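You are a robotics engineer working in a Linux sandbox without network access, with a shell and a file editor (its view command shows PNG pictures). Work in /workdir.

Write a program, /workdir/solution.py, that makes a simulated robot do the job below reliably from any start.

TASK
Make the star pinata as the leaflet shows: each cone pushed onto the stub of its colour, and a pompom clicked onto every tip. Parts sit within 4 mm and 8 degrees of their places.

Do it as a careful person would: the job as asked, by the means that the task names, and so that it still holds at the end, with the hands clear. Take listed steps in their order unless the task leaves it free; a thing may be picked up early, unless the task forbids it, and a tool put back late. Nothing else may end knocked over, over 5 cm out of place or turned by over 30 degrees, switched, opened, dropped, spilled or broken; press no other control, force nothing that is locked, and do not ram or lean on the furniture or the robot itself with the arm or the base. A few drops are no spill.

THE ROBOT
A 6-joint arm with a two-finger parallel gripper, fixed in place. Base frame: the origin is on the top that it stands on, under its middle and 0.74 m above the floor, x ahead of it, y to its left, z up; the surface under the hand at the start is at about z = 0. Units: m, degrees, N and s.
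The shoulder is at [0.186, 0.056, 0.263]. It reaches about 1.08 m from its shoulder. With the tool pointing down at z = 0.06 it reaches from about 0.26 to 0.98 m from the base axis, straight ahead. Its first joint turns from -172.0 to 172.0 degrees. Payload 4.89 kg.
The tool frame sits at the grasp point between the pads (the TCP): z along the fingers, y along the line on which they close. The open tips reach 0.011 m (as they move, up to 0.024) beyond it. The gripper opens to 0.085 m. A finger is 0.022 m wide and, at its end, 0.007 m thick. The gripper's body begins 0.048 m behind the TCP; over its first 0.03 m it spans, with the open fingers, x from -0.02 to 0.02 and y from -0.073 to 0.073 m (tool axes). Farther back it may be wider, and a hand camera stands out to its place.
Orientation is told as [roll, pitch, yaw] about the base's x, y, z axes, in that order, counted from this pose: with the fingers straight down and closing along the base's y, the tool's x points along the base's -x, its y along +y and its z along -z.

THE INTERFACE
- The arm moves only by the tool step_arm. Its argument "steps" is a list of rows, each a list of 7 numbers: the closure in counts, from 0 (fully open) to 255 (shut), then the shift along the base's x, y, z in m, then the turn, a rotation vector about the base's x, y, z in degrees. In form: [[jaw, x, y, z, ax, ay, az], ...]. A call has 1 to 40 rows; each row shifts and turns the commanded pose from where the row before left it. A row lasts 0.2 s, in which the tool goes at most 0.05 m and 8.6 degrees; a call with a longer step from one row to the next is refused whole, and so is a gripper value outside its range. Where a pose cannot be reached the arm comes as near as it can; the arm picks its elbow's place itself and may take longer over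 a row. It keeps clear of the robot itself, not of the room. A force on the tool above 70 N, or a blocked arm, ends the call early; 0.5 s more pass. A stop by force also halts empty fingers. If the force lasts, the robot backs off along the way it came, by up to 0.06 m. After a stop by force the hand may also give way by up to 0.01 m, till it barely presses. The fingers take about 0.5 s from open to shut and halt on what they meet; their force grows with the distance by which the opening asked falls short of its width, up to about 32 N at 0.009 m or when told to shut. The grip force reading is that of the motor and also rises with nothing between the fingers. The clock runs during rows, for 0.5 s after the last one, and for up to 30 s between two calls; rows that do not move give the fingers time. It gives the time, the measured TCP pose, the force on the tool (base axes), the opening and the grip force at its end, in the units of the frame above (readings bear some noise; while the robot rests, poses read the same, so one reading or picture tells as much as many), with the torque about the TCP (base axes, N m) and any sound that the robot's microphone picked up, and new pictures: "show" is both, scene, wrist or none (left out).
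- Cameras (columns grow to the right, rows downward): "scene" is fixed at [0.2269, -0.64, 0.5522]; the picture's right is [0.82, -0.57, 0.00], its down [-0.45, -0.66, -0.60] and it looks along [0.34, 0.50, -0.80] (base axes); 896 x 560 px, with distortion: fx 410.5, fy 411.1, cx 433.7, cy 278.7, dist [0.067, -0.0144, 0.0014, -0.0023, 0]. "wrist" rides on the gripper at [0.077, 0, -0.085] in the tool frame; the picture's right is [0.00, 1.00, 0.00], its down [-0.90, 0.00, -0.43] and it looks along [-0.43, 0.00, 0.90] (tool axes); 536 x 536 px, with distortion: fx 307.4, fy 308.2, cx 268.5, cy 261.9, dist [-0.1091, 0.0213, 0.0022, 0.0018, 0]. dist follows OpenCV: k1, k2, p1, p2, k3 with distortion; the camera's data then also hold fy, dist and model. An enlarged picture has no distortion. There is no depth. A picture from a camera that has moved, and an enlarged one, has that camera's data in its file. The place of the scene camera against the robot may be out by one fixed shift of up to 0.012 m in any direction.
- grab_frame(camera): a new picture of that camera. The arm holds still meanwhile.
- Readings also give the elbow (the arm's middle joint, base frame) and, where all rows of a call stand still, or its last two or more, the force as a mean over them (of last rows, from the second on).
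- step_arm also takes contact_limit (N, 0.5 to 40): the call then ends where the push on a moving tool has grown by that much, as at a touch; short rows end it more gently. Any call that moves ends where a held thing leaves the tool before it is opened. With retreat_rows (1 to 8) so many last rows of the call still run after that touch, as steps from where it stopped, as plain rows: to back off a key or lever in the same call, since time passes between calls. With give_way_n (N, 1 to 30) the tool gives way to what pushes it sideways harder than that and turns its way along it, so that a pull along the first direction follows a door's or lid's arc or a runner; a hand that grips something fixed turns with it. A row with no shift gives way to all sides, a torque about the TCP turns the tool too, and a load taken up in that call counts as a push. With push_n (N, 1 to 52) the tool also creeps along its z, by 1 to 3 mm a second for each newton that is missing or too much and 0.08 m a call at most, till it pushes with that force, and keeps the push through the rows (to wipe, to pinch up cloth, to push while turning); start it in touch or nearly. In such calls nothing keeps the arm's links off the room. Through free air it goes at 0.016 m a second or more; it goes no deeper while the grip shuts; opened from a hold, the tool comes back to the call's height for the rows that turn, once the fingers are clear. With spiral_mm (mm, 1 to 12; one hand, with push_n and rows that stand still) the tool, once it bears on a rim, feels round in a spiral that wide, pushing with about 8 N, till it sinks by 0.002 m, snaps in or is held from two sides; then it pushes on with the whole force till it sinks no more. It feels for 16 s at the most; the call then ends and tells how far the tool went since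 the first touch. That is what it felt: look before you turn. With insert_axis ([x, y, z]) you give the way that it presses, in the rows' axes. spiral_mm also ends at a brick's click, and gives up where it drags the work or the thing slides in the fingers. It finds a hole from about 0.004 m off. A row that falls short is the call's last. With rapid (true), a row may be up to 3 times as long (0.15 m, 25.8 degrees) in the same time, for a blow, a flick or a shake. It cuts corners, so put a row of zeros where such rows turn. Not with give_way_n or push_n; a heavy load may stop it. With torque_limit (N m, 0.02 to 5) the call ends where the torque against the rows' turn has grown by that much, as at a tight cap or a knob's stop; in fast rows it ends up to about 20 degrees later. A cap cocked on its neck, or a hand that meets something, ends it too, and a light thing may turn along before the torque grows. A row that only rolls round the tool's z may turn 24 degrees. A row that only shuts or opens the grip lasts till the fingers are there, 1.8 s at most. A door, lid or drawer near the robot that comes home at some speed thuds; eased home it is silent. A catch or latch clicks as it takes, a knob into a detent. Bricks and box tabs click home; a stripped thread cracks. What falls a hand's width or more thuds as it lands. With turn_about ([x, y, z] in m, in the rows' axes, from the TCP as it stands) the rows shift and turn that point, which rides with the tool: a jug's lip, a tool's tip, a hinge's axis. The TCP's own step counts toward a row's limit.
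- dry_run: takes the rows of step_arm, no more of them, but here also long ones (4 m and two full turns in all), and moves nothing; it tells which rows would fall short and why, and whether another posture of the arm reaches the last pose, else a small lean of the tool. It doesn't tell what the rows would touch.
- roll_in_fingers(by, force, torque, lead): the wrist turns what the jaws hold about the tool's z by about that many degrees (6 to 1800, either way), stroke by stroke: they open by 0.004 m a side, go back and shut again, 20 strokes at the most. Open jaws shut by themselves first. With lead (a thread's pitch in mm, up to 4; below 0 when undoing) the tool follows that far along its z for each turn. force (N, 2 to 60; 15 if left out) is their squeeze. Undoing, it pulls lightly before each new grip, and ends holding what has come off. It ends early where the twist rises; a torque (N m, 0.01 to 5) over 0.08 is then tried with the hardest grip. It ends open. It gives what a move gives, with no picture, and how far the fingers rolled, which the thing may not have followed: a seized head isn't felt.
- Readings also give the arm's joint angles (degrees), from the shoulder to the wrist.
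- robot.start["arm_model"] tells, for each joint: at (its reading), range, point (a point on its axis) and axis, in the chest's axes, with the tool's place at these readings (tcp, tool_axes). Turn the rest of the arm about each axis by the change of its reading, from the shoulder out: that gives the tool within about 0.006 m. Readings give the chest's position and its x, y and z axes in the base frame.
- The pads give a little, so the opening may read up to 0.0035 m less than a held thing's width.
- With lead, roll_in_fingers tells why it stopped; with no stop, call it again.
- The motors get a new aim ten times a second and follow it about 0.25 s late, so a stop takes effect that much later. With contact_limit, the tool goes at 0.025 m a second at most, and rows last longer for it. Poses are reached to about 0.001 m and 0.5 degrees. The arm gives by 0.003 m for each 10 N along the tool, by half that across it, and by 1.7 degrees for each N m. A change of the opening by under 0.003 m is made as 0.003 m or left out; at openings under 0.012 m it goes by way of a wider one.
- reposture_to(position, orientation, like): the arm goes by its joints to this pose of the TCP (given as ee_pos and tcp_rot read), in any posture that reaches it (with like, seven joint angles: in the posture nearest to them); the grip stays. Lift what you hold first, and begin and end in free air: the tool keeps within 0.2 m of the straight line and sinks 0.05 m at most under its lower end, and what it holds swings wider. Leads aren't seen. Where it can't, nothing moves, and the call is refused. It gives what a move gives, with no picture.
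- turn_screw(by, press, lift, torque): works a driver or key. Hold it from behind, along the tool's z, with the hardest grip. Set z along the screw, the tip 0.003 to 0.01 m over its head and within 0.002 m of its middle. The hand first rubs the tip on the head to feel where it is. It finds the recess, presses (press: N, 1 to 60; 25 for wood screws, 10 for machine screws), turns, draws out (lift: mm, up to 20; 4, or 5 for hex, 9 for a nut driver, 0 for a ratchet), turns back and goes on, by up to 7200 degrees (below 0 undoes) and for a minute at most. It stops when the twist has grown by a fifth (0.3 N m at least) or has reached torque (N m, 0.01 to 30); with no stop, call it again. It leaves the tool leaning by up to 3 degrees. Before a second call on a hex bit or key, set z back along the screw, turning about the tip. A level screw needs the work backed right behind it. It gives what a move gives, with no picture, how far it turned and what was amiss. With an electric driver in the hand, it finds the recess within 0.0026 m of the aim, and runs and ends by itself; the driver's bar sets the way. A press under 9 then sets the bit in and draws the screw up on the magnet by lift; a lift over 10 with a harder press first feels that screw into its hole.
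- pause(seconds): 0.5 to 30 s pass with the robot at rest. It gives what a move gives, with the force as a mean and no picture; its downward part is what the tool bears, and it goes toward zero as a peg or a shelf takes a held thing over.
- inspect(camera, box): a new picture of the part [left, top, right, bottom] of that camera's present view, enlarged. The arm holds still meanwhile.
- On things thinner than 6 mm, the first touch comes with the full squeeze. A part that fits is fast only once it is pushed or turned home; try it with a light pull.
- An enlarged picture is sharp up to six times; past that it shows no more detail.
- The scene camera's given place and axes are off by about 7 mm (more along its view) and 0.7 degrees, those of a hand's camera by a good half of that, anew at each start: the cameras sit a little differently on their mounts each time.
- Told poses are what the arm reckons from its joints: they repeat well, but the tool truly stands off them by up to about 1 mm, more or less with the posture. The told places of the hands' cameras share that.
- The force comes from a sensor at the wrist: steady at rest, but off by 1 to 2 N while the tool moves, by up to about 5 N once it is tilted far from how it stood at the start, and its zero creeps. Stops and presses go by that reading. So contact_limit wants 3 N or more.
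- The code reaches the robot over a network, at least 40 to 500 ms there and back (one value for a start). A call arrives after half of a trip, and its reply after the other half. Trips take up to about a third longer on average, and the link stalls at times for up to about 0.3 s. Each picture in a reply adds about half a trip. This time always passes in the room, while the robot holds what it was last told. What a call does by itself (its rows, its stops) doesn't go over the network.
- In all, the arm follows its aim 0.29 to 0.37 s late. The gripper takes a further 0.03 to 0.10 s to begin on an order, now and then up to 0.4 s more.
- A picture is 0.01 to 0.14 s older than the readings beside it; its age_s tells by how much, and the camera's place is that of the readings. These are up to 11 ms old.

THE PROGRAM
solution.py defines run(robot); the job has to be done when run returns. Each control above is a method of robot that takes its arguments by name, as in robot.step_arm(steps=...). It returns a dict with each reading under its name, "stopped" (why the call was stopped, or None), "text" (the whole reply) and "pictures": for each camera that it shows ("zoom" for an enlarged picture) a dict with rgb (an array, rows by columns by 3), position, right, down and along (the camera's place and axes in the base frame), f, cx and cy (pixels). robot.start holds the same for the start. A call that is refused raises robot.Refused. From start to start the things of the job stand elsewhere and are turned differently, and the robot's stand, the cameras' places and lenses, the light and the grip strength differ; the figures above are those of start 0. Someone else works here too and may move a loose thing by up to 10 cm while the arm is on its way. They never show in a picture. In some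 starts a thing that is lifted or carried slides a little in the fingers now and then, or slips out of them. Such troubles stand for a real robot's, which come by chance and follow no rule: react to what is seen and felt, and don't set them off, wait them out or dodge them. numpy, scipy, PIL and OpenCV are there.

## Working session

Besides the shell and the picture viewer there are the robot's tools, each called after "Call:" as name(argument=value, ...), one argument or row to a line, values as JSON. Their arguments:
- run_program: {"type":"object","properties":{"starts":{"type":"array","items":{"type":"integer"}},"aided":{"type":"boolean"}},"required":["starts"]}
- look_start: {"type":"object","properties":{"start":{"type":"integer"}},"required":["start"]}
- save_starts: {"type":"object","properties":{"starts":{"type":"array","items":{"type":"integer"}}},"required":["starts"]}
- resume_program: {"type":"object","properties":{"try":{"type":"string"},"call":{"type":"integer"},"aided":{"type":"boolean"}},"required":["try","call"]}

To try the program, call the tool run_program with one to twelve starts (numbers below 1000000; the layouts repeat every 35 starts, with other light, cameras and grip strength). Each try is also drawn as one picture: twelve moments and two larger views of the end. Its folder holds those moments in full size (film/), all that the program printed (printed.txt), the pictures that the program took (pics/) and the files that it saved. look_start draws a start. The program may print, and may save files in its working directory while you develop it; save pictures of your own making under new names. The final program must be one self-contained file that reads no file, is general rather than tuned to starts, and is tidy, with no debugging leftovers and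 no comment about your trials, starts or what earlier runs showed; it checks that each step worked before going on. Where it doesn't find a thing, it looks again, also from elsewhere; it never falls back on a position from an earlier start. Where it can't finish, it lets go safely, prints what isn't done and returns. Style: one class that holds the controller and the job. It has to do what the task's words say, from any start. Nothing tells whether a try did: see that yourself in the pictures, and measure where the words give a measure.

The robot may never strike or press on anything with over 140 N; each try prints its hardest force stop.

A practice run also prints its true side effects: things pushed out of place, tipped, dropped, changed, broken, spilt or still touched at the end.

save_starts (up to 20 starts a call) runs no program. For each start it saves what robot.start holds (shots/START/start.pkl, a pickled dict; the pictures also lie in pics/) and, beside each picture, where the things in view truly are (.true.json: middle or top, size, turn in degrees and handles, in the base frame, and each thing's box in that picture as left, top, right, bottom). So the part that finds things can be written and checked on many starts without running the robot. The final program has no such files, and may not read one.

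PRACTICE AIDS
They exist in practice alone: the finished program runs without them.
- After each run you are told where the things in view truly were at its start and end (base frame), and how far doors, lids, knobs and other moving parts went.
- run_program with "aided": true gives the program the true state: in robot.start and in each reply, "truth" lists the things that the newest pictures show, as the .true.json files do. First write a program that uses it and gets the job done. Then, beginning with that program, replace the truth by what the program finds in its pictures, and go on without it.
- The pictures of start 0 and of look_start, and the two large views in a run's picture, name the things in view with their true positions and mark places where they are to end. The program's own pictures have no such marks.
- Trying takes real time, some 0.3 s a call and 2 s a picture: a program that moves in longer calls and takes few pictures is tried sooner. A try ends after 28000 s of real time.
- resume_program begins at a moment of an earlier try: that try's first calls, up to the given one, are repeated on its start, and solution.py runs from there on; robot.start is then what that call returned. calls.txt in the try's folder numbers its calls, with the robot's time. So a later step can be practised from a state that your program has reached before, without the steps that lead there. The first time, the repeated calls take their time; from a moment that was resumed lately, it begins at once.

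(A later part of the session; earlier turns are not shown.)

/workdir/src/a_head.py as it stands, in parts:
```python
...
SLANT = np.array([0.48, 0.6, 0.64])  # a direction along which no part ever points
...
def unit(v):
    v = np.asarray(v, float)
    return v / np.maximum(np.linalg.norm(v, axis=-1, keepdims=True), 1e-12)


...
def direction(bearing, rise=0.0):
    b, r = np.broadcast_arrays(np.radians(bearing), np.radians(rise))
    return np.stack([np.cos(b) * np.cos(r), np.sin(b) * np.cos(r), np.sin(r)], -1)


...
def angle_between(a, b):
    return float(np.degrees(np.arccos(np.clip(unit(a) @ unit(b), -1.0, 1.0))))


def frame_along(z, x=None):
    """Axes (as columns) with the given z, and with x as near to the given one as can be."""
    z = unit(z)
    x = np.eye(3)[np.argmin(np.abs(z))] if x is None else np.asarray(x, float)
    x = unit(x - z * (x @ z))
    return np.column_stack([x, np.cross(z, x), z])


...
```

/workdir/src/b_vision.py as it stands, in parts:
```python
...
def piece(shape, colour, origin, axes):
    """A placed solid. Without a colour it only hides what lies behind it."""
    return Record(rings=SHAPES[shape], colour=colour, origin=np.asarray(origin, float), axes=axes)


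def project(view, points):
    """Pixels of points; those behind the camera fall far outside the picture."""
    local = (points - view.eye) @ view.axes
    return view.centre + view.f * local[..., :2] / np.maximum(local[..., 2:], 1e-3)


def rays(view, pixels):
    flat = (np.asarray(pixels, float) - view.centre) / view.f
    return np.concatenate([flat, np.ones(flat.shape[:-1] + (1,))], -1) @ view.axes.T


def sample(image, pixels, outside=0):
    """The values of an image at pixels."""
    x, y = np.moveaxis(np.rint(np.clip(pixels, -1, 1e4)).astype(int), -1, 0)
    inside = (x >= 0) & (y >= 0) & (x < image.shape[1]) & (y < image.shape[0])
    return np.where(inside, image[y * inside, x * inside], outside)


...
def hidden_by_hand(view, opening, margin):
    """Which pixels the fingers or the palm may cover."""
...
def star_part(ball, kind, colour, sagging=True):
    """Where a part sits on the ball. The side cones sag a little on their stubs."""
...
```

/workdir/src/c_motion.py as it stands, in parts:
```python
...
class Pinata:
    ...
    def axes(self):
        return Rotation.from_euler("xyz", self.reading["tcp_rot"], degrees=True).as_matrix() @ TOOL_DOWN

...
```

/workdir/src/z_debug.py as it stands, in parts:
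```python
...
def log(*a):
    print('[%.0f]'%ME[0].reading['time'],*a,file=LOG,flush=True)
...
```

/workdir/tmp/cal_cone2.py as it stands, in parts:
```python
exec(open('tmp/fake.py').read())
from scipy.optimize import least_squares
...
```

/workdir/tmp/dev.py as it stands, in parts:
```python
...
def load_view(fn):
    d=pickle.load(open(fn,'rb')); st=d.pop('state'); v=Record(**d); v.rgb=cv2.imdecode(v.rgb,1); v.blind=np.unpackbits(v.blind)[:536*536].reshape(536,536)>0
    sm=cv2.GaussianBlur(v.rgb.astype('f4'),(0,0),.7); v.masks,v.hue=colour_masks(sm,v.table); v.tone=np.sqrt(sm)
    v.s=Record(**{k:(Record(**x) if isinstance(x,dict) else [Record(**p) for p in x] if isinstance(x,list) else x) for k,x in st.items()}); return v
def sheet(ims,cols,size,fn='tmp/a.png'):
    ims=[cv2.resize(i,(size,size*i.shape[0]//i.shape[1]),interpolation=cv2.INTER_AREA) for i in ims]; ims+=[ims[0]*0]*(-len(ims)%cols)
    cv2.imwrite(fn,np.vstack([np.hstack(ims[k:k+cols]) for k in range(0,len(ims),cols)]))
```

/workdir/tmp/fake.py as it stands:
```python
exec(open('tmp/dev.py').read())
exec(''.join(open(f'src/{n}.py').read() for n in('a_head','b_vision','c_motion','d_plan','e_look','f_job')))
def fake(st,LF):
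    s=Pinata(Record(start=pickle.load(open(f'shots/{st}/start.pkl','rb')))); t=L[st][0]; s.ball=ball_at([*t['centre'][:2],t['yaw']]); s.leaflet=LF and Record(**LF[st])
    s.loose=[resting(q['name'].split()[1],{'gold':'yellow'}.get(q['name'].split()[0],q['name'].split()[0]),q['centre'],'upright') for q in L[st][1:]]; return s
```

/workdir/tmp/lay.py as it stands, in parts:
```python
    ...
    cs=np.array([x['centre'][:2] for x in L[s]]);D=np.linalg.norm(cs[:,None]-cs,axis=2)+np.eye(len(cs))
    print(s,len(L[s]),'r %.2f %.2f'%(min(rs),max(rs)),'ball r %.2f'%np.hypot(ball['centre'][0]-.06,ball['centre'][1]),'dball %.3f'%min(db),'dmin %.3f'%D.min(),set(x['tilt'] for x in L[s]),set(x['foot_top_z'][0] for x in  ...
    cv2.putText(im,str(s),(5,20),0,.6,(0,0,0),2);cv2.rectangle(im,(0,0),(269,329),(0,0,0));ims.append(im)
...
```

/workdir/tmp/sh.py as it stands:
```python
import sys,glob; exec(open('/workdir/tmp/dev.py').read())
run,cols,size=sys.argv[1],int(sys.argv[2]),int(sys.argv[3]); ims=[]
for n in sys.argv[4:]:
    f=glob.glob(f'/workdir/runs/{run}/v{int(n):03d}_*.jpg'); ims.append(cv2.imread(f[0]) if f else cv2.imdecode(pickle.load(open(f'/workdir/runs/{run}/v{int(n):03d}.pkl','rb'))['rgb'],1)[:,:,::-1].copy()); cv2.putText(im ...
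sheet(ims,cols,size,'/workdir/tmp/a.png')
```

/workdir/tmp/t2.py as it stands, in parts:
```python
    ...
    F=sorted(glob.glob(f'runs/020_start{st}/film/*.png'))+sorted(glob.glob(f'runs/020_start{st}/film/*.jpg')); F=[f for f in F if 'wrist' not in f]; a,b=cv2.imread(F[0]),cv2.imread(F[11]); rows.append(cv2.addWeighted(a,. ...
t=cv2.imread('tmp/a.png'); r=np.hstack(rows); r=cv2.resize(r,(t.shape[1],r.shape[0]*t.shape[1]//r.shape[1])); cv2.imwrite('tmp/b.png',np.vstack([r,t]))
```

```bash
cd /workdir; grep -v "look_at_ball\|pick ->" runs/023_start21/log.txt | cut -c1-175 | sed "s/'g:[0-9]*', //g" | head -150
```

```text
[897] ---- call 616 fitted 8 clicked 0
[907] pick ('pompom', 'white', 'upright', [659.0, -332.6], 42)
[912]   refit 114 [-1.4, -3.8] share 0.61
[922]   fit_piece white [115] shift [-0.1, -0.5, 0.1] tilt 0.0 share 0.55
[922] fit ('pompom', 'pink')
[932]   fit_piece pink [116, 117] shift [1.0, -0.6, 1.2] tilt 0.1 share 0.70
[933]   fit_piece white [118] shift [0.5, 0.2, 0.1] tilt 0.0 share 0.55
[960]   slide 10.7/11.0 end(h,v) [-0.3, -0.1] 2(-0.1,-0.2):1.1(0.1,0.4) 11(-0.3,-0.1):4.2(-0.5,0.7)
[963] ---- call 666 fitted 9 clicked 0
[968] click ('pink', 0.006)
[988] heard snap
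[990] ---- call 691 fitted 9 clicked 1
[1001] pick ('pompom', 'white', 'upright', [945.0, -74.2], 42)
[1009]   refit 124 [0.0, 0.3] share 0.52
[1019]   fit_piece white [125] shift [0.1, 0.9, 0.2] tilt 0.0 share 0.63
[1019] fit ('pompom', 'green')
[1031]   fit_piece green [126, 127] shift [-0.4, -1.7, 2.2] tilt 1.1 share 0.72
[1032]   fit_piece white [128] shift [0.6, -0.4, 2.4] tilt 0.0 share 0.69
[1060]   slide 10.7/11.0 end(h,v) [-0.6, 1.0] 2(-0.4,-0.4):1.5(-0.6,0.7) 2(0.1,-0.0):2.3(-0.4,1.1) 11(-0.6,1.0):3.0(-0.9,0.5)
[1063] ---- call 741 fitted 10 clicked 1
[1069] click ('green', 0.006)
[1076] heard snap
[1076] ---- call 749 fitted 10 clicked 2
[1086] pick ('pompom', 'white', 'upright', [416.0, -239.9], 42)
[1092]   refit 134 [1.2, -0.9] share 0.54
[1102]   fit_piece white [135] shift [1.0, 0.4, 0.1] tilt 0.0 share 0.48
[1102] fit ('pompom', 'purple')
[1124]   fit_piece purple [136, 137] shift [-1.7, -2.4, 0.9] tilt 1.4 share 0.78
[1125]   fit_piece white [138] shift [-3.9, -1.0, -3.1] tilt 0.0 share 0.39
[1125] SETBACK the pompom does not lie in the fingers as it should ['fetch:1494', 'fit:1326', 'measure_held:1235']
[1125] ---- call 779 fitted 10 clicked 2
[1125] set_down ()
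[1153] pick ('pompom', 'white', 'upright', [804.2, -421.2], 42)
[1156]   refit 142 [0.3, -0.5] share 0.53
[1163]   fit_piece white [143] shift [0.3, 1.2, 0.1] tilt 0.0 share 0.39
[1163] SETBACK the pompom does not lie in the fingers as it should ['fetch:1489', 'pick:1217', 'measure_held:1235']
[1163] ---- call 801 fitted 10 clicked 2
[1163] set_down ()
[1181] pick ('pompom', 'white', 'upright', [813.3, -350.7], 42)
[1185]   refit 147 [-2.6, -1.9] share 0.60
[1191]   fit_piece white [148] shift [0.3, 1.1, 0.1] tilt 0.0 share 0.40
[1191] SETBACK the pompom does not lie in the fingers as it should ['fetch:1489', 'pick:1217', 'measure_held:1235']
[1191] ---- call 822 fitted 10 clicked 2
[1191] set_down ()
[1206] survey []
[1215] pick ('pompom', 'white', 'upright', [816.6, -339.9], 42)
[1218]   refit 153 [-1.9, -1.3] share 0.59
[1226]   fit_piece white [154] shift [0.4, 1.3, 0.1] tilt 0.0 share 0.47
[1226] fit ('pompom', 'purple')
[1241]   fit_piece purple [155, 156] shift [-1.8, -2.1, 0.7] tilt 0.9 share 0.77
[1242]   fit_piece white [157] shift [0.1, -0.1, -0.7] tilt 0.0 share 0.36
[1242] SETBACK the pompom does not lie in the fingers as it should ['fetch:1494', 'fit:1326', 'measure_held:1235']
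[1242] ---- call 856 fitted 10 clicked 2
[1242] set_down ()
[1261] survey []
[1270] pick ('pompom', 'white', 'upright', [639.7, -184.0], 42)
[1277]   refit 162 [-0.7, -4.6] share 0.72
[1283]   fit_piece white [163] shift [1.5, -0.9, 0.2] tilt 0.0 share 0.67
[1283] fit ('pompom', 'purple')
[1296]   fit_piece purple [164, 165] shift [-1.9, -2.6, 0.6] tilt 1.0 share 0.80
[1298]   fit_piece white [166] shift [0.2, -0.4, -1.9] tilt 0.0 share 0.53
[1314]   slide 1.8/11.0 end(h,v) [0.3, 0.2] 2(0.1,-0.2):2.6(0.2,-0.0) 2(0.3,0.2):3.0(0.6,-0.1)
[1342]   slide 11.9/11.0 end(h,v) [-1.1, 0.7] 12(-1.1,0.7):4.1(-0.2,0.6)
[1345] ---- call 921 fitted 11 clicked 2
[1351] click ('purple', 0.006)
[1357] SETBACK the pompom has not clicked ['advance:1569', 'advance:1474', 'click:1367']
[1357] ---- call 929 fitted 11 clicked 2
[1362] click ('purple', 0.009000000000000001)
[1372] heard snap
[1372] ---- call 941 fitted 11 clicked 3
[1382] pick ('pompom', 'white', 'upright', [352.1, -288.8], 60)
[1386]   refit 174 [1.7, 0.5] share 0.65
[1396]   fit_piece white [175] shift [-0.3, -0.1, 0.1] tilt 0.0 share 0.54
[1396] fit ('pompom', 'red')
[1407]   fit_piece red [176, 177] shift [1.1, -0.2, 1.1] tilt 0.7 share 0.98
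[1408]   fit_piece white [178] shift [0.6, 1.3, 1.4] tilt 0.0 share 0.57
[1428]   slide 1.8/11.0 end(h,v) [0.2, 0.3] 2(-0.2,0.1):0.9(-0.3,-0.2) 2(0.5,0.5):3.1(-0.4,0.6) 2(-0.4,-0.1):1.9(0.5,0.2) 2(0.2,0.3):3.5(0.6,0.1)
[1445]   slide 2.2/11.0 end(h,v) [0.2, 0.2] 2(0.2,0.2):2.8(-0.4,0.8) 2(0.2,0.2):2.9(-0.1,0.7)
[1462]   slide 2.7/11.0 end(h,v) [-0.3, 0.5] 2(-0.2,-0.0):2.9(0.0,0.8) 3(-0.3,0.5):3.1(0.0,0.8)
[1479]   slide 2.9/11.0 end(h,v) [-0.9, -0.3] 0(0.3,-0.2):-0.0(-0.9,-0.8) 2(-0.8,0.3):0.9(-0.8,-0.1) 3(0.3,0.3):1.4(-1.1,-0.2) 3(-0.9,-0.2):3.5(-0.9,1.0) 3(-0.9,-0.3):3.2(-0.8
[1498]   slide 3.5/11.0 end(h,v) [-0.3, 0.6] 3(-0.1,0.9):2.6(-0.0,-0.3) 3(-0.3,-0.3):1.5(-0.3,0.2) 3(-0.3,0.6):2.7(0.3,0.3)
[1519]   slide 3.4/11.0 end(h,v) [0.2, 0.4] 3(0.3,0.7):2.9(0.4,0.7) 3(0.3,-0.2):1.7(0.1,0.4) 3(0.2,0.4):3.1(0.5,1.0)
[1539]   slide 3.8/11.0 end(h,v) [0.5, 0.3] 4(-0.4,-0.0):1.9(-0.5,-0.5) 4(0.5,0.3):4.1(-0.3,0.0) 4(0.5,0.3):3.4(-0.1,-0.4)
[1542] SETBACK the pompom does not go on ['advance:1476', 'fetch:1494', 'fit:1342']
[1542] ---- call 1067 fitted 11 clicked 3
[1548] fit ('pompom', 'red')
[1556]   fit_piece red [181, 182] shift [-1.0, 0.1, 6.3] tilt 3.8 share 0.98
[1557]   fit_piece white [183] shift [-0.5, -1.0, 1.1] tilt 0.0 share 0.49
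[1580]   slide 11.2/11.0 end(h,v) [-0.2, 0.5] 11(-0.2,0.5):2.8(0.5,0.2)
[1583] ---- call 1097 fitted 12 clicked 3
[1589] click ('red', 0.009000000000000001)
[1598] heard snap
[1598] ---- call 1107 fitted 12 clicked 4
[1607] pick ('pompom', 'white', 'upright', [740.1, -359.6], 42)
[1615]   refit 189 [1.0, -1.2] share 0.66
[1624]   fit_piece white [190] shift [1.2, 3.6, 0.0] tilt 0.0 share 0.34
[1624] SETBACK the pompom does not lie in the fingers as it should ['fetch:1489', 'pick:1217', 'measure_held:1235']
[1624] ---- call 1127 fitted 12 clicked 4
[1624] set_down ()
[1644] pick ('pompom', 'white', 'upright', [192.4, -270.2], 42)
[1647]   refit 194 [-1.2, 0.4] share 0.57
[1655]   fit_piece white [195] shift [-0.1, 0.1, 0.1] tilt 0.0 share 0.62
[1655] fit ('pompom', 'yellow')
[1666]   fit_piece yellow [196, 197] shift [1.7, 0.0, 0.0] tilt 0.6 share 0.81
[1668]   fit_piece white [198] shift [0.4, -1.0, 2.7] tilt 0.0 share 0.59
[1688]   slide 2.5/11.0 end(h,v) [0.1, 0.6] 2(-0.2,0.1):3.3(-0.1,0.4) 3(0.1,0.6):2.8(0.1,0.6)
[1714]   slide 11.6/11.0 end(h,v) [-0.0, 0.9] 12(-0.0,0.9):4.9(0.4,1.0)
[1718] ---- call 1194 fitted 13 clicked 4
[1724] click ('yellow', 0.009000000000000001)
[1735] heard snap
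[1735] ---- call 1206 fitted 13 clicked 5
[1745] pick ('pompom', 'white', 'upright', [886.4, -169.9], 42)
[1752]   refit 204 [-3.3, -6.1] share 0.59
[1761]   fit_piece white [205] shift [-0.0, 0.6, 0.1] tilt 0.0 share 0.54
[1761] fit ('pompom', 'blue')
[1772]   fit_piece blue [206, 207] shift [-0.6, 1.1, 1.1] tilt 0.5 share 0.73
[1773]   fit_piece white [208] shift [0.1, -0.4, 3.3] tilt 0.0 share 0.40
[1792]   slide 1.2/11.0 end(h,v) [-0.0, 0.1] 1(-0.0,0.2):2.2(-0.3,0.0) 1(-0.5,0.8):3.7(0.3,0.5) 1(-0.0,0.1):3.5(-0.3,0.7)
[1809]   slide 1.2/11.0 end(h,v) [0.2, -0.0] 1(-0.1,-0.3):0.9(0.7,0.5) 1(0.2,0.1):2.7(0.5,0.3) 1(0.2,-0.0):2.7(0.7,0.3)
[1825]   slide 1.8/11.0 end(h,v) [-0.8, 0.3] 2(0.4,0.3):2.7(-0.6,0.1) 2(-0.1,-0.1):1.5(-0.5,0.3) 2(-0.8,0.3):4.1(-0.5,0.7)
[1839]   slide 2.1/11.0 end(h,v) [0.1, 0.3] 2(-0.4,0.1):3.7(-0.0,0.2) 2(0.1,0.3):3.1(0.1,0.6)
[1859]   slide 2.2/11.0 end(h,v) [0.2, 0.4] 2(-0.4,0.7):3.4(-0.2,0.3) 2(-0.4,-0.3):1.3(-0.1,0.0) 2(0.2,0.4):2.8(-0.2,0.1)
[1877]   slide 2.3/11.0 end(h,v) [-0.8, -0.1] 2(0.2,-0.3):0.3(-0.9,-0.6) 2(-0.5,0.2):3.5(-0.5,0.4) 2(-0.8,-0.1):4.8(-0.4,0.6)
[1897]   slide 2.6/11.0 end(h,v) [-0.2, 0.5] -0(0.6,-0.1):-0.8(-0.3,0.8) 2(-0.0,0.7):1.2(-0.2,0.9) 3(-0.5,1.1):3.6(-0.2,0.7) 3(-0.2,0.5):3.0(-0.5,0.8)
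[1899] SETBACK the pompom does not go on ['advance:1476', 'fetch:1494', 'fit:1342']
[1899] ---- call 1328 fitted 13 clicked 5
[1906] fit ('pompom', 'blue')
[1916]   fit_piece blue [211, 212] shift [-0.6, -2.3, 6.2] tilt 0.9 share 0.71
[1917]   fit_piece white [213] shift [-0.3, 0.1, -0.7] tilt 0.0 share 0.45
[1931]   slide 0.4/11.0 end(h,v) [-0.3, 0.3] 0(0.1,0.1):1.4(-0.1,0.5) 0(-0.3,0.3):4.0(0.1,0.3) 0(-0.3,0.3):4.0(0.2,0.4)
[1955]   slide 9.9/11.0 end(h,v) [0.2, 0.1] 10(0.2,0.1):4.5(-0.2,0.4)
[1958] ---- call 1370 fitted 14 clicked 5
[1966] click ('blue', 0.009000000000000001)
[1977] heard snap
[1977] ---- call 1382 fitted 14 clicked 6
[1986] pick ('pompom', 'white', 'upright', [752.2, -352.8], 42)
[1996]   refit 219 [-0.9, -1.7] share 0.57
[2006]   fit_piece white [220] shift [0.0, 1.8, 0.1] tilt 0.0 share 0.43
[2006] fit ('pompom', 'orange')
[2018]   fit_piece orange [221, 222] shift [-1.1, 1.1, 1.1] tilt 1.0 share 0.76
[2020]   fit_piece white [223] shift [0.0, -0.5, 1.8] tilt 0.0 share 0.13
[2020] SETBACK the pompom does not lie in the fingers as it should ['fetch:1494', 'fit:1326', 'measure_held:1235']
[2020] ---- call 1411 fitted 14 clicked 6
[2020] set_down ()
[2042] pick ('pompom', 'white', 'upright', [342.4, -313.3], 42)
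[2045]   refit 227 [0.7, -0.1] share 0.57
[2055]   fit_piece white [228] shift [1.1, 0.8, 0.1] tilt 0.0 share 0.53
[2055] fit ('pompom', 'orange')
[2064]   fit_piece orange [229, 230] shift [-1.1, 0.9, 1.2] tilt 1.1 share 0.77
[2065]   fit_piece white [231] shift [-1.4, -3.5, 0.1] tilt 0.0 share 0.51
```

View /workdir/runs/023_start21/film.png

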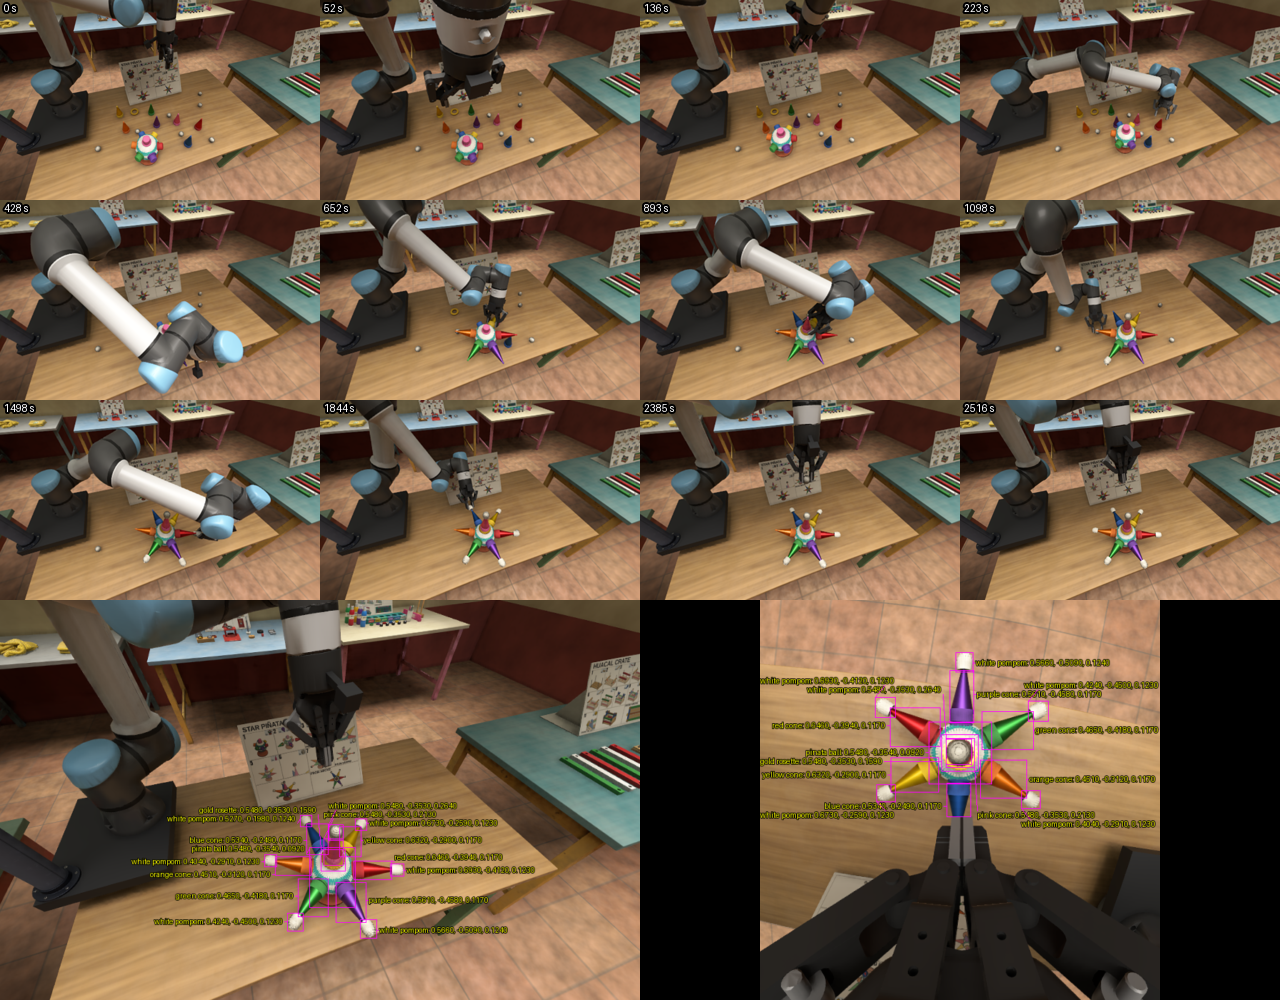

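```bash
cd /workdir && python tmp/sh.py 023_start21 4 300 114 125 128 138 143 162 166 178 190 198 204 208 220 223 231 183
```

```text
(no output)
```

View /workdir/tmp/a.png

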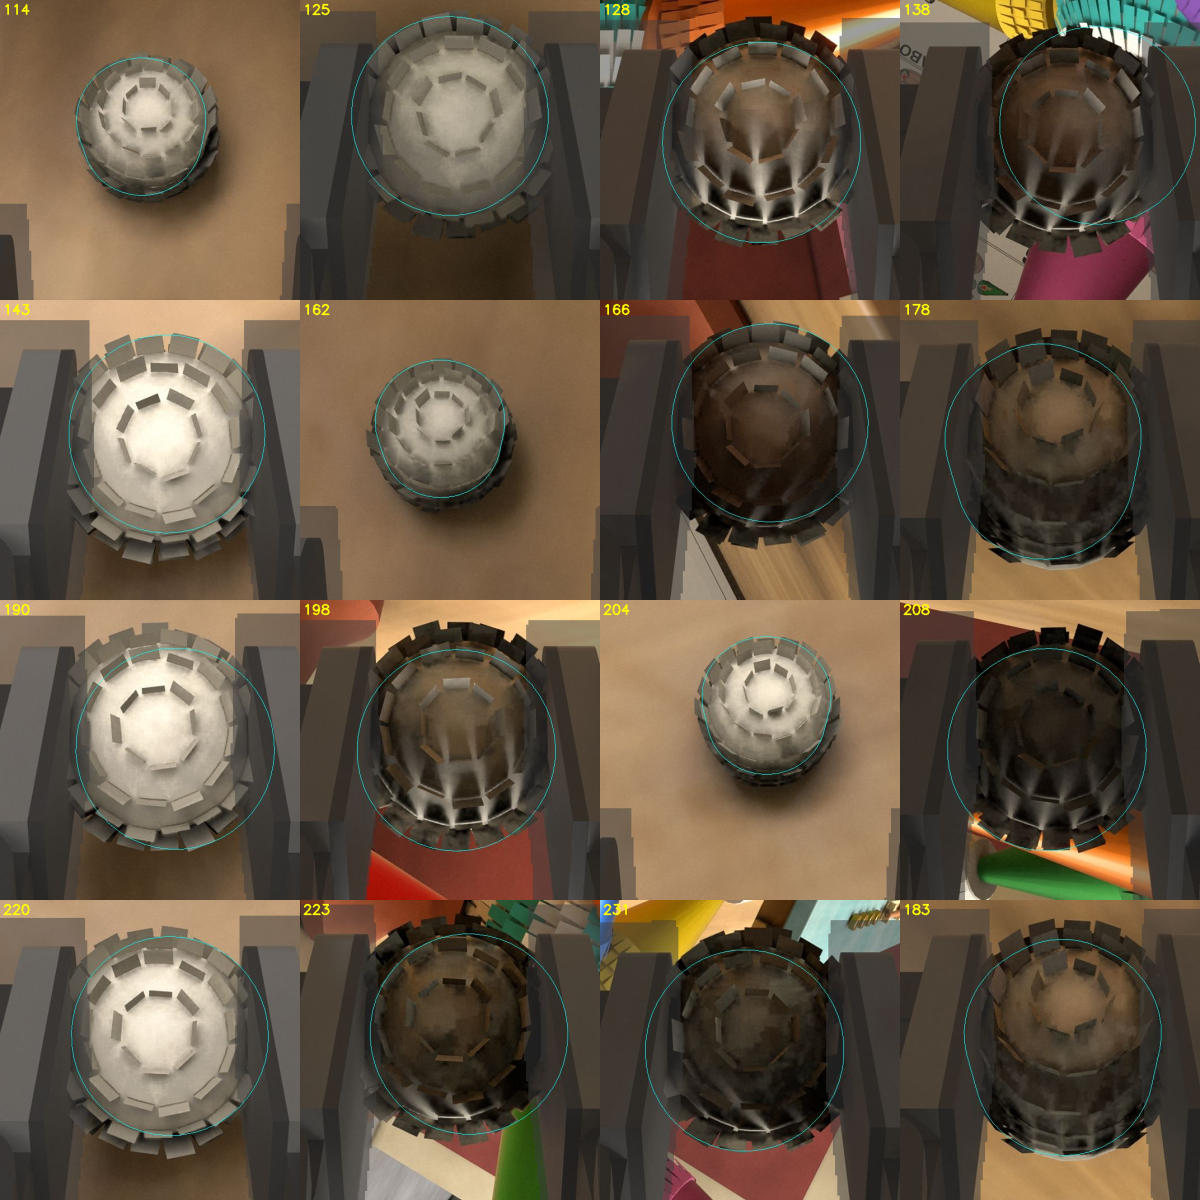

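```bash
cd /workdir && cat > tmp/cal_pom.py <<'E'
exec(open('tmp/fake.py').read())
import re
def edge_field(v):
    g=np.log(cv2.GaussianBlur(v.rgb.astype('f4').mean(-1),(0,0),1.5)+12)
    gx,gy=cv2.Sobel(g,-1,1,0)/8,cv2.Sobel(g,-1,0,1)/8; z=gx+1j*gy
    e=z*z/(np.abs(z)**2+0.012**2); e[v.blind]=0; return e
B=np.arange(0,360,4.)
def ring_pts(v,s,z,r):
    d=direction(B)@s.axes.T; p=s.origin+z*s.axes[:,2]+r*d
    n=unit(r*d+max(z-0.014,0)*s.axes[:,2]); vis=(n*unit(v.eye-p)).sum(1)>-0.25
    u=project(v,p); t=np.roll(u,-1,0)-np.roll(u,1,0); t=t[:,0]+1j*t[:,1]; w=-(t/np.abs(t))**2
    return u[vis],np.conj(w[vis])
def load_all(runs):
  out=[]
  for run in runs:
    for line in open(run+'/log.txt'):
        m=re.search(r'fit_piece white \[(\d+)\]',line)
        if m:
            v=load_view(f'{run}/v{int(m[1]):03d}.pkl'); h=v.s.held; tcp,ax=v.tool; v.blind=hidden_by_hand(v,v.s.width,0.0005)
            if first: base=h.base.copy()
            first=False
            out.append(Record(v=v,tag='held',lean=h.lean,s=piece('pompom','white',tcp+ax@(base*[1,0,1]),frame_along(ax@h.axis,SLANT))))
        m=re.search(r"pick \('pompom', 'white', 'upright', \[(.*), (.*)\]",line)
        if m: spot=np.array([float(m[1]),float(m[2]),0])/1e3; first=True; pom=True
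        elif 'pick (' in line: pom=False
        m=re.search(r'refit (\d+) \[(.*), (.*)\]',line)
        if m and pom:
            v=load_view(f'{run}/v{int(m[1]):03d}.pkl'); out.append(Record(v=v,tag='pick',lean=0,s=piece('pompom','white',spot+[float(m[2])/1e3,float(m[3])/1e3,0],np.eye(3))))
  return out
def align(it,rings,reach=0.004):
    v,s=it.v,it.s; P=[ring_pts(v,s,z,r) for z,r in rings]; u=np.vstack([p[0] for p in P]); w=np.concatenate([p[1] for p in P])
    c=s.origin+0.02*s.axes[:,2]; depth=(c-v.eye)@v.axes[:,2]; R=int(reach*v.f/depth)
    sh=np.mgrid[-R:R+1,-R:R+1].reshape(2,-1).T
    sc=(sample(it.e,u+sh[:,None])*w).real.mean(1); sm=cv2.GaussianBlur(sc.reshape(2*R+1,-1),(0,0),0.0002*v.f/depth).ravel(); k=sm.argmax()
    ray=rays(v,project(v,c)+sh[k]); new=v.eye+ray*((c-v.eye)@s.axes[:,2])/(ray@s.axes[:,2])
    far=np.linalg.norm(sh-sh[k],axis=1)>0.001*v.f/depth
    return new-c,sm[k],sm[far].max()
if __name__=='__main__':
    items=load_all(['runs/023_start21'])
    for it in items: it.e=edge_field(it.v).astype('c8')
    rings=[(0.0265,0.005),(0.0235,0.010),(0.019,0.0132),(0.014,0.0143)]
    Z,Rr=np.arange(0,0.031,0.0005),np.arange(0.003,0.017,0.0002)
    # first alignment: point symmetry of the edges
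    for it in items:
        best=None
        for k in (0.94,1,1.06):
            d,sc,_=align(it,[(z,r*k) for z,r in rings])
            if best is None or sc>best[0]: best=(sc,d)
        it.s.origin=it.s.origin+best[1]
    H={}
    for it in items:
        off=angle_between(it.v.eye-it.s.origin-0.02*it.s.axes[:,2],it.s.axes[:,2]); key='on' if off<9 else 'off'
        h=np.array([[(lambda u,w:(sample(it.e,u)*w).real.sum()/len(B))(*ring_pts(it.v,it.s,z,r)) for r in Rr] for z in Z]); H.setdefault(key,[]).append(h)
    print({k:len(x) for k,x in H.items()})
    ims=[cv2.applyColorMap(np.clip(np.mean(H[k],0)[::-1]*500,0,255).astype('u1'),cv2.COLORMAP_JET) for k in('on','off')]
    ims=[cv2.resize(i,(len(Rr)*6,len(Z)*15),interpolation=cv2.INTER_NEAREST) for i in ims]
    for i in ims:
        for z in range(0,31,5): cv2.putText(i,str(z),(2,int((30.25-z)*30)+8),0,.5,(255,255,255),1)
        for r in range(4,17,2): cv2.putText(i,str(r),(int((r-2.9)*30)-5,925),0,.5,(255,255,255),1)
    cv2.imwrite('tmp/a.png',np.hstack(ims))
E
time python tmp/cal_pom.py
```

```text
{'off': 18, 'on': 28}
real	0m30.008s
user	0m26.913s
sys	0m3.304s
```

View /workdir/tmp/a.png

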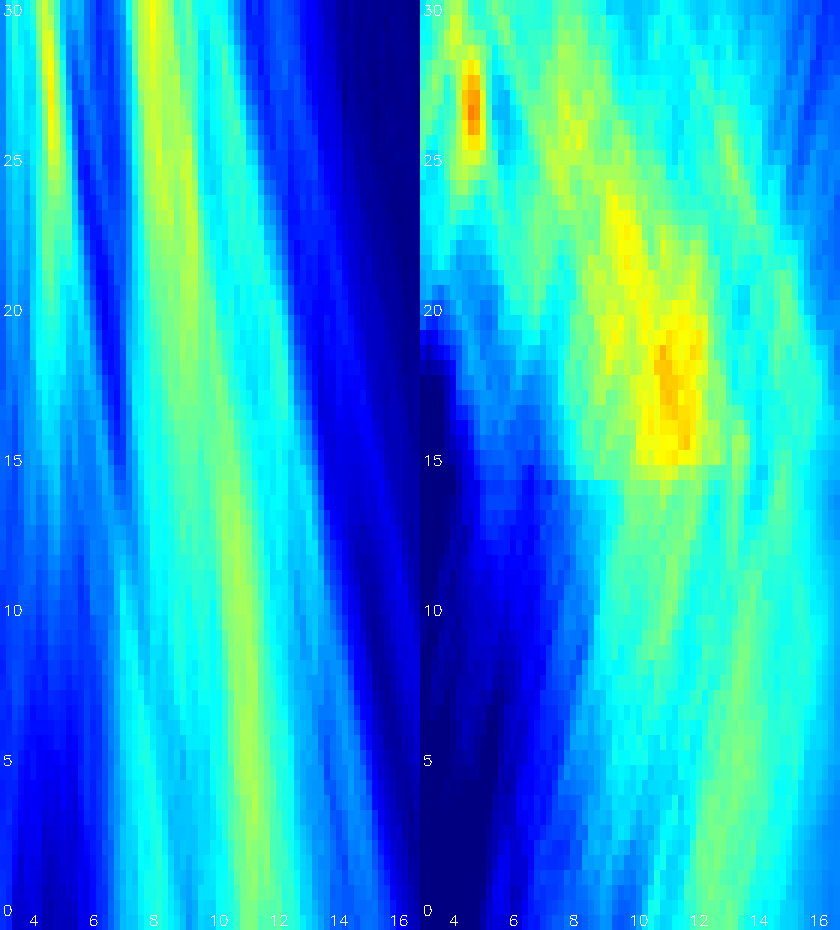

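```bash
cd /workdir && cat > tmp/cal_pom2.py <<'E'
__name__='x'; exec(open('tmp/cal_pom.py').read())
items=load_all(['runs/023_start21'])
for it in items: it.e=edge_field(it.v).astype('c8'); it.o=it.s.origin.copy()
rings=eval(sys.argv[1])
Z,Rr=np.arange(0,0.031,0.0005),np.arange(0.003,0.017,0.0002); H={}
for it in items:
    d,sc,sc2=align(it,rings,0.005); it.s.origin=it.o+d; v=it.v; tcp,ax=v.tool
    T=[np.array(t['centre']) for t in v.truth if 'pompom' in t['name']]; c=it.s.origin+0.013*it.s.axes[:,2]; t=min(T,key=lambda t:np.linalg.norm(t-c))
    A=frame_along(it.s.axes[:,2],ax[:,1])
    print(v.n,it.tag,it.lean,'%.2f %.2f'%(sc,sc2),'base',((ax.T@(it.s.origin-tcp))*1e3).round(1) if it.tag=='held' else '','err',((c-t)@A*1e3).round(1))
    off=angle_between(it.v.eye-it.s.origin-0.02*it.s.axes[:,2],it.s.axes[:,2]); key='on' if off<9 else 'off'
    if len(sys.argv)>2:
        h=np.array([[(lambda u,w:(sample(it.e,u)*w).real.sum()/len(B))(*ring_pts(it.v,it.s,z,r)) for r in Rr] for z in Z]); H.setdefault(key,[]).append(h)
if H:
    ims=[cv2.applyColorMap(np.clip(np.mean(H[k],0)[::-1]*450,0,255).astype('u1'),cv2.COLORMAP_JET) for k in('on','off')]
    ims=[cv2.resize(i,(len(Rr)*6,len(Z)*10),interpolation=cv2.INTER_NEAREST) for i in ims]
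    for i in ims:
        for z in range(0,31,5): cv2.putText(i,str(z),(2,int((30.25-z)*20)+8),0,.5,(255,255,255),1)
        for r in range(4,17,2): cv2.putText(i,str(r),(int((r-2.9)*30)-5,605),0,.5,(255,255,255),1)
    cv2.imwrite('tmp/b.png',np.hstack(ims))
ims=[]
for it in items:
    if it.v.n in (114,125,128,138,162,166,178,208,223,231,183,204):
        im=(255*(it.v.rgb[:,:,::-1]/255)**.6).astype('u1').copy()
        for z,r in rings:
            for p in ring_pts(it.v,it.s,z,r)[0]: cv2.circle(im,tuple(int(x) for x in p),1,(255,255,0),-1)
        ims.append(im)
sheet(ims,4,300)
E
python tmp/cal_pom2.py "[(0.027,0.0046),(0.0235,0.009),(0.0175,0.0117)]" 1
```

```text
114 pick 0 0.39 0.39 base  err [ 0.1 -1.4 -0. ]
115 held 42 0.30 0.26 base [-10.    0.9  26.3] err [ 1.  -1.2  0.5]
118 held 42 0.29 0.28 base [-10.4   0.8  25.9] err [ 1.1 -1.9 -0.2]
124 pick 0 0.44 0.39 base  err [ 0.7 -1.4 -0. ]
125 held 42 0.31 0.30 base [-9.2  0.5 27.6] err [ 0.4  0.2 -0.6]
128 held 42 0.34 0.29 base [-9.3 -0.7 27.5] err [-0.9 -0.2 -0.3]
134 pick 0 0.39 0.36 base  err [-0.5 -1.8 -0. ]
135 held 42 0.33 0.32 base [-10.7  -0.7  26.7] err [-0.4 -0.8 -0.3]
138 held 42 0.34 0.31 base [-10.3   0.1  27.1] err [ 0.1  0.2 -0. ]
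142 pick 0 0.38 0.35 base  err [ 0.1 -1.8 -0. ]
143 held 42 0.32 0.32 base [-11.4  -1.2  26.4] err [-0.9 -1.   0.3]
147 pick 0 0.39 0.36 base  err [-0.2 -1.6 -0. ]
148 held 42 0.33 0.31 base [-11.8  -0.2  26.1] err [ 0.4 -1.3 -0.3]
153 pick 0 0.38 0.37 base  err [-0.5 -1.8 -0. ]
154 held 42 0.35 0.30 base [-11.5   0.1  25.8] err [-0.1 -1.5 -0.2]
157 held 42 0.28 0.26 base [-11.2   0.5  26. ] err [ 0.7 -0.   0.4]
162 pick 0 0.38 0.34 base  err [ 1.  -1.9 -0. ]
163 held 42 0.30 0.28 base [-11.6   0.6  26. ] err [ 0.8 -1.6 -0.4]
166 held 42 0.33 0.26 base [-10.7   0.1  26.8] err [ 0.3  0.7 -0.4]
174 pick 0 0.43 0.36 base  err [ 1.1 -0.7 -0. ]
175 held 60 0.36 0.35 base [-14.6   1.   21.4] err [ 1.2 -1.1 -0.1]
178 held 60 0.28 0.26 base [-13.9   0.8  22.5] err [0.9 0.5 0.3]
183 held 60 0.30 0.28 base [-14.2   1.2  22.1] err [ 0.5  0.3 -0.6]
189 pick 0 0.39 0.37 base  err [ 0.6 -2.4 -0. ]
190 held 42 0.32 0.32 base [-10.5   0.6  26.7] err [ 0.7 -0.7  0. ]
194 pick 0 0.43 0.39 base  err [ 0.7 -1.9 -0. ]
195 held 42 0.27 0.25 base [-10.8   0.9  26.4] err [ 0.7 -1.8 -0.5]
198 held 42 0.33 0.25 base [-9.7  1.3 27.4] err [0.9 0.5 0.7]
204 pick 0 0.38 0.38 base  err [ 0.4 -2.1 -0. ]
205 held 42 0.31 0.31 base [-11.1   0.3  26.5] err [ 0.3 -1.4  0.2]
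208 held 42 0.27 0.23 base [-11.    0.9  26.6] err [ 1.  -0.1  0.4]
213 held 42 0.25 0.23 base [-10.9   0.6  26.7] err [ 0.6 -0.2  0.9]
219 pick 0 0.41 0.37 base  err [-0.1 -1.1 -0. ]
220 held 42 0.35 0.34 base [-10.9   0.3  26.7] err [ 0.2 -0.6  0.2]
223 held 42 0.29 0.27 base [-11.1  -0.1  26.5] err [-0.2 -0.7 -0.1]
227 pick 0 0.42 0.37 base  err [ 0.3 -1.8 -0. ]
228 held 42 0.30 0.27 base [-9.9  0.2 27.1] err [ 0.3 -0.4  0.3]
231 held 42 0.28 0.24 base [-10.2   0.4  26.9] err [ 0.4 -0.5  0.4]
236 held 42 0.33 0.30 base [-9.8 -0.1 27.2] err [0.3 0.4 0.2]
241 pick 0 0.42 0.40 base  err [-0.  -1.1 -0. ]
242 held 42 0.31 0.29 base [-10.9   1.   26.1] err [1.  0.4 0.5]
245 held 42 0.34 0.27 base [-11.2  -0.4  25.9] err [-0.6 -1.   0.1]
250 held 42 0.31 0.27 base [-11.3   0.4  25.7] err [ 0.  -0.2 -0.4]
255 pick 0 0.41 0.38 base  err [-0.2 -0.8 -0. ]
256 held 42 0.30 0.28 base [-11.7   0.9  26.3] err [ 1.2 -0.3 -0.6]
259 held 42 0.27 0.25 base [-12.1  -0.   26. ] err [ 0.4 -0.3 -0.4]
```

View /workdir/tmp/a.png

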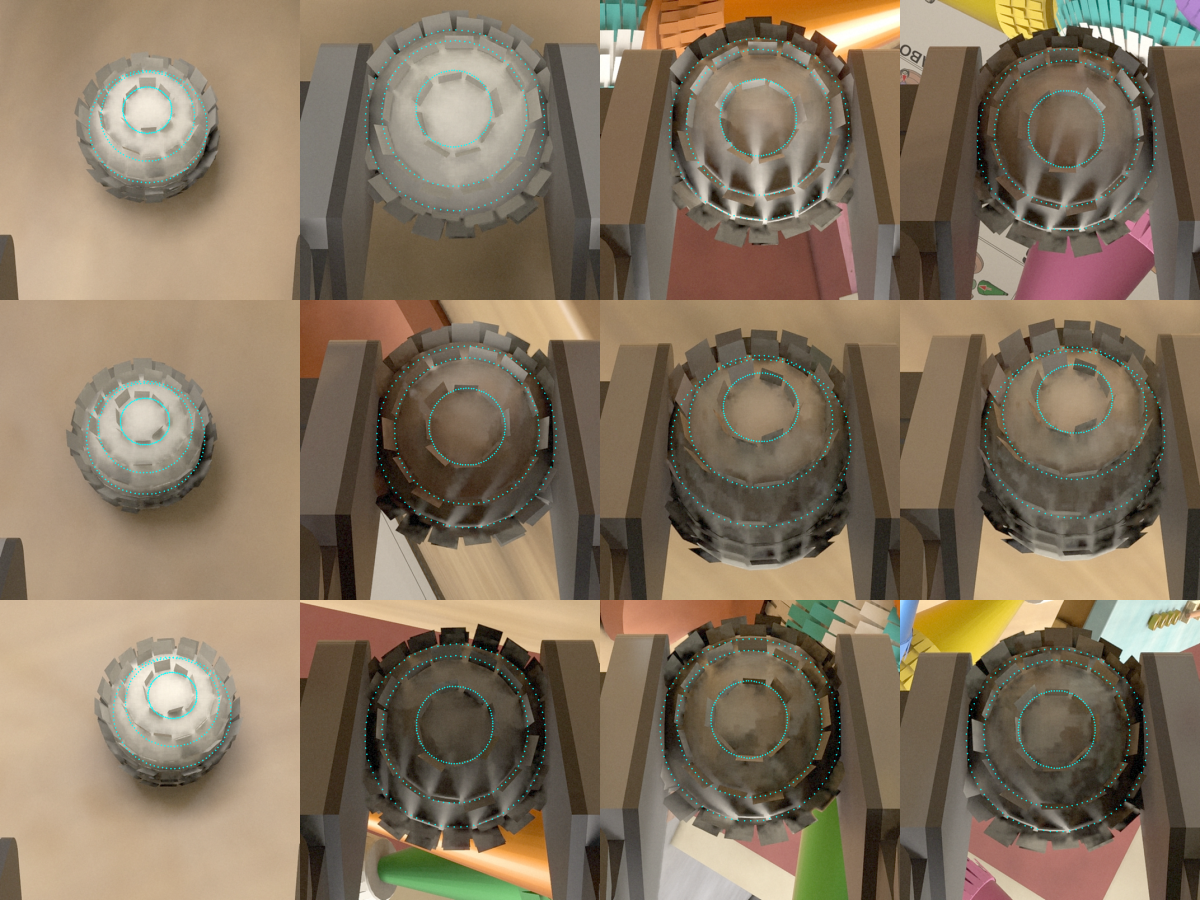

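View /workdir/tmp/b.png

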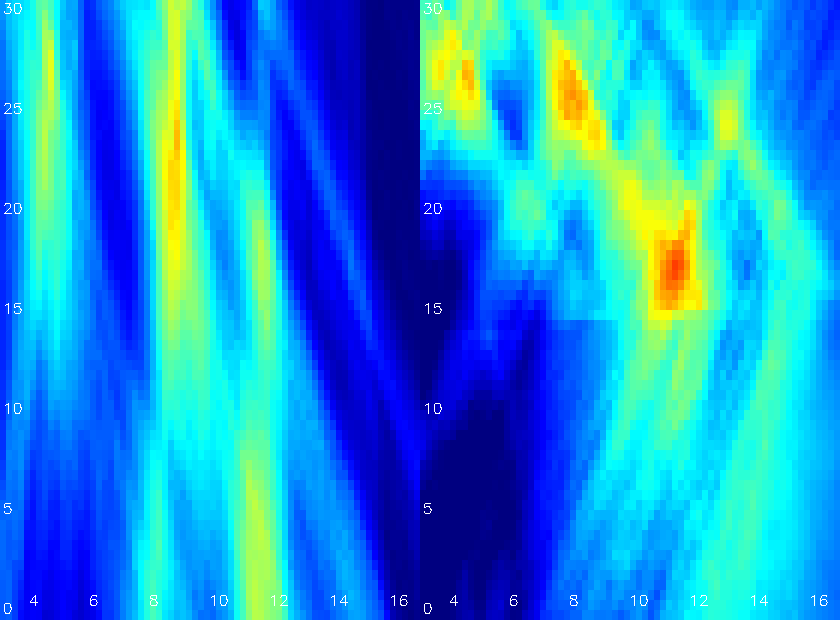

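```bash
cd /workdir && python - <<'E'
exec(open('tmp/fake.py').read())
ims=[load_view(f'runs/023_start21/v{n:03d}.pkl').rgb[:,:,::-1] for n in (175,220)]
v=load_view('runs/023_start21/v263.pkl'); p=star_part(v.s.ball,'pompom','green'); u=project(v,p.base+0.013*p.axis).astype(int)
ims.append(cv2.resize(v.rgb[max(0,u[1]-35):u[1]+35,max(0,u[0]-35):u[0]+35,::-1],(536,536),interpolation=cv2.INTER_CUBIC))
ims.append(cv2.resize(load_view('runs/023_start21/v174.pkl').rgb[60:420,90:450,::-1],(536,536),interpolation=cv2.INTER_CUBIC))
sheet([(255*(i/255)**.75).astype('u1') for i in ims],2,536)
E
```

```text
(no output)
```

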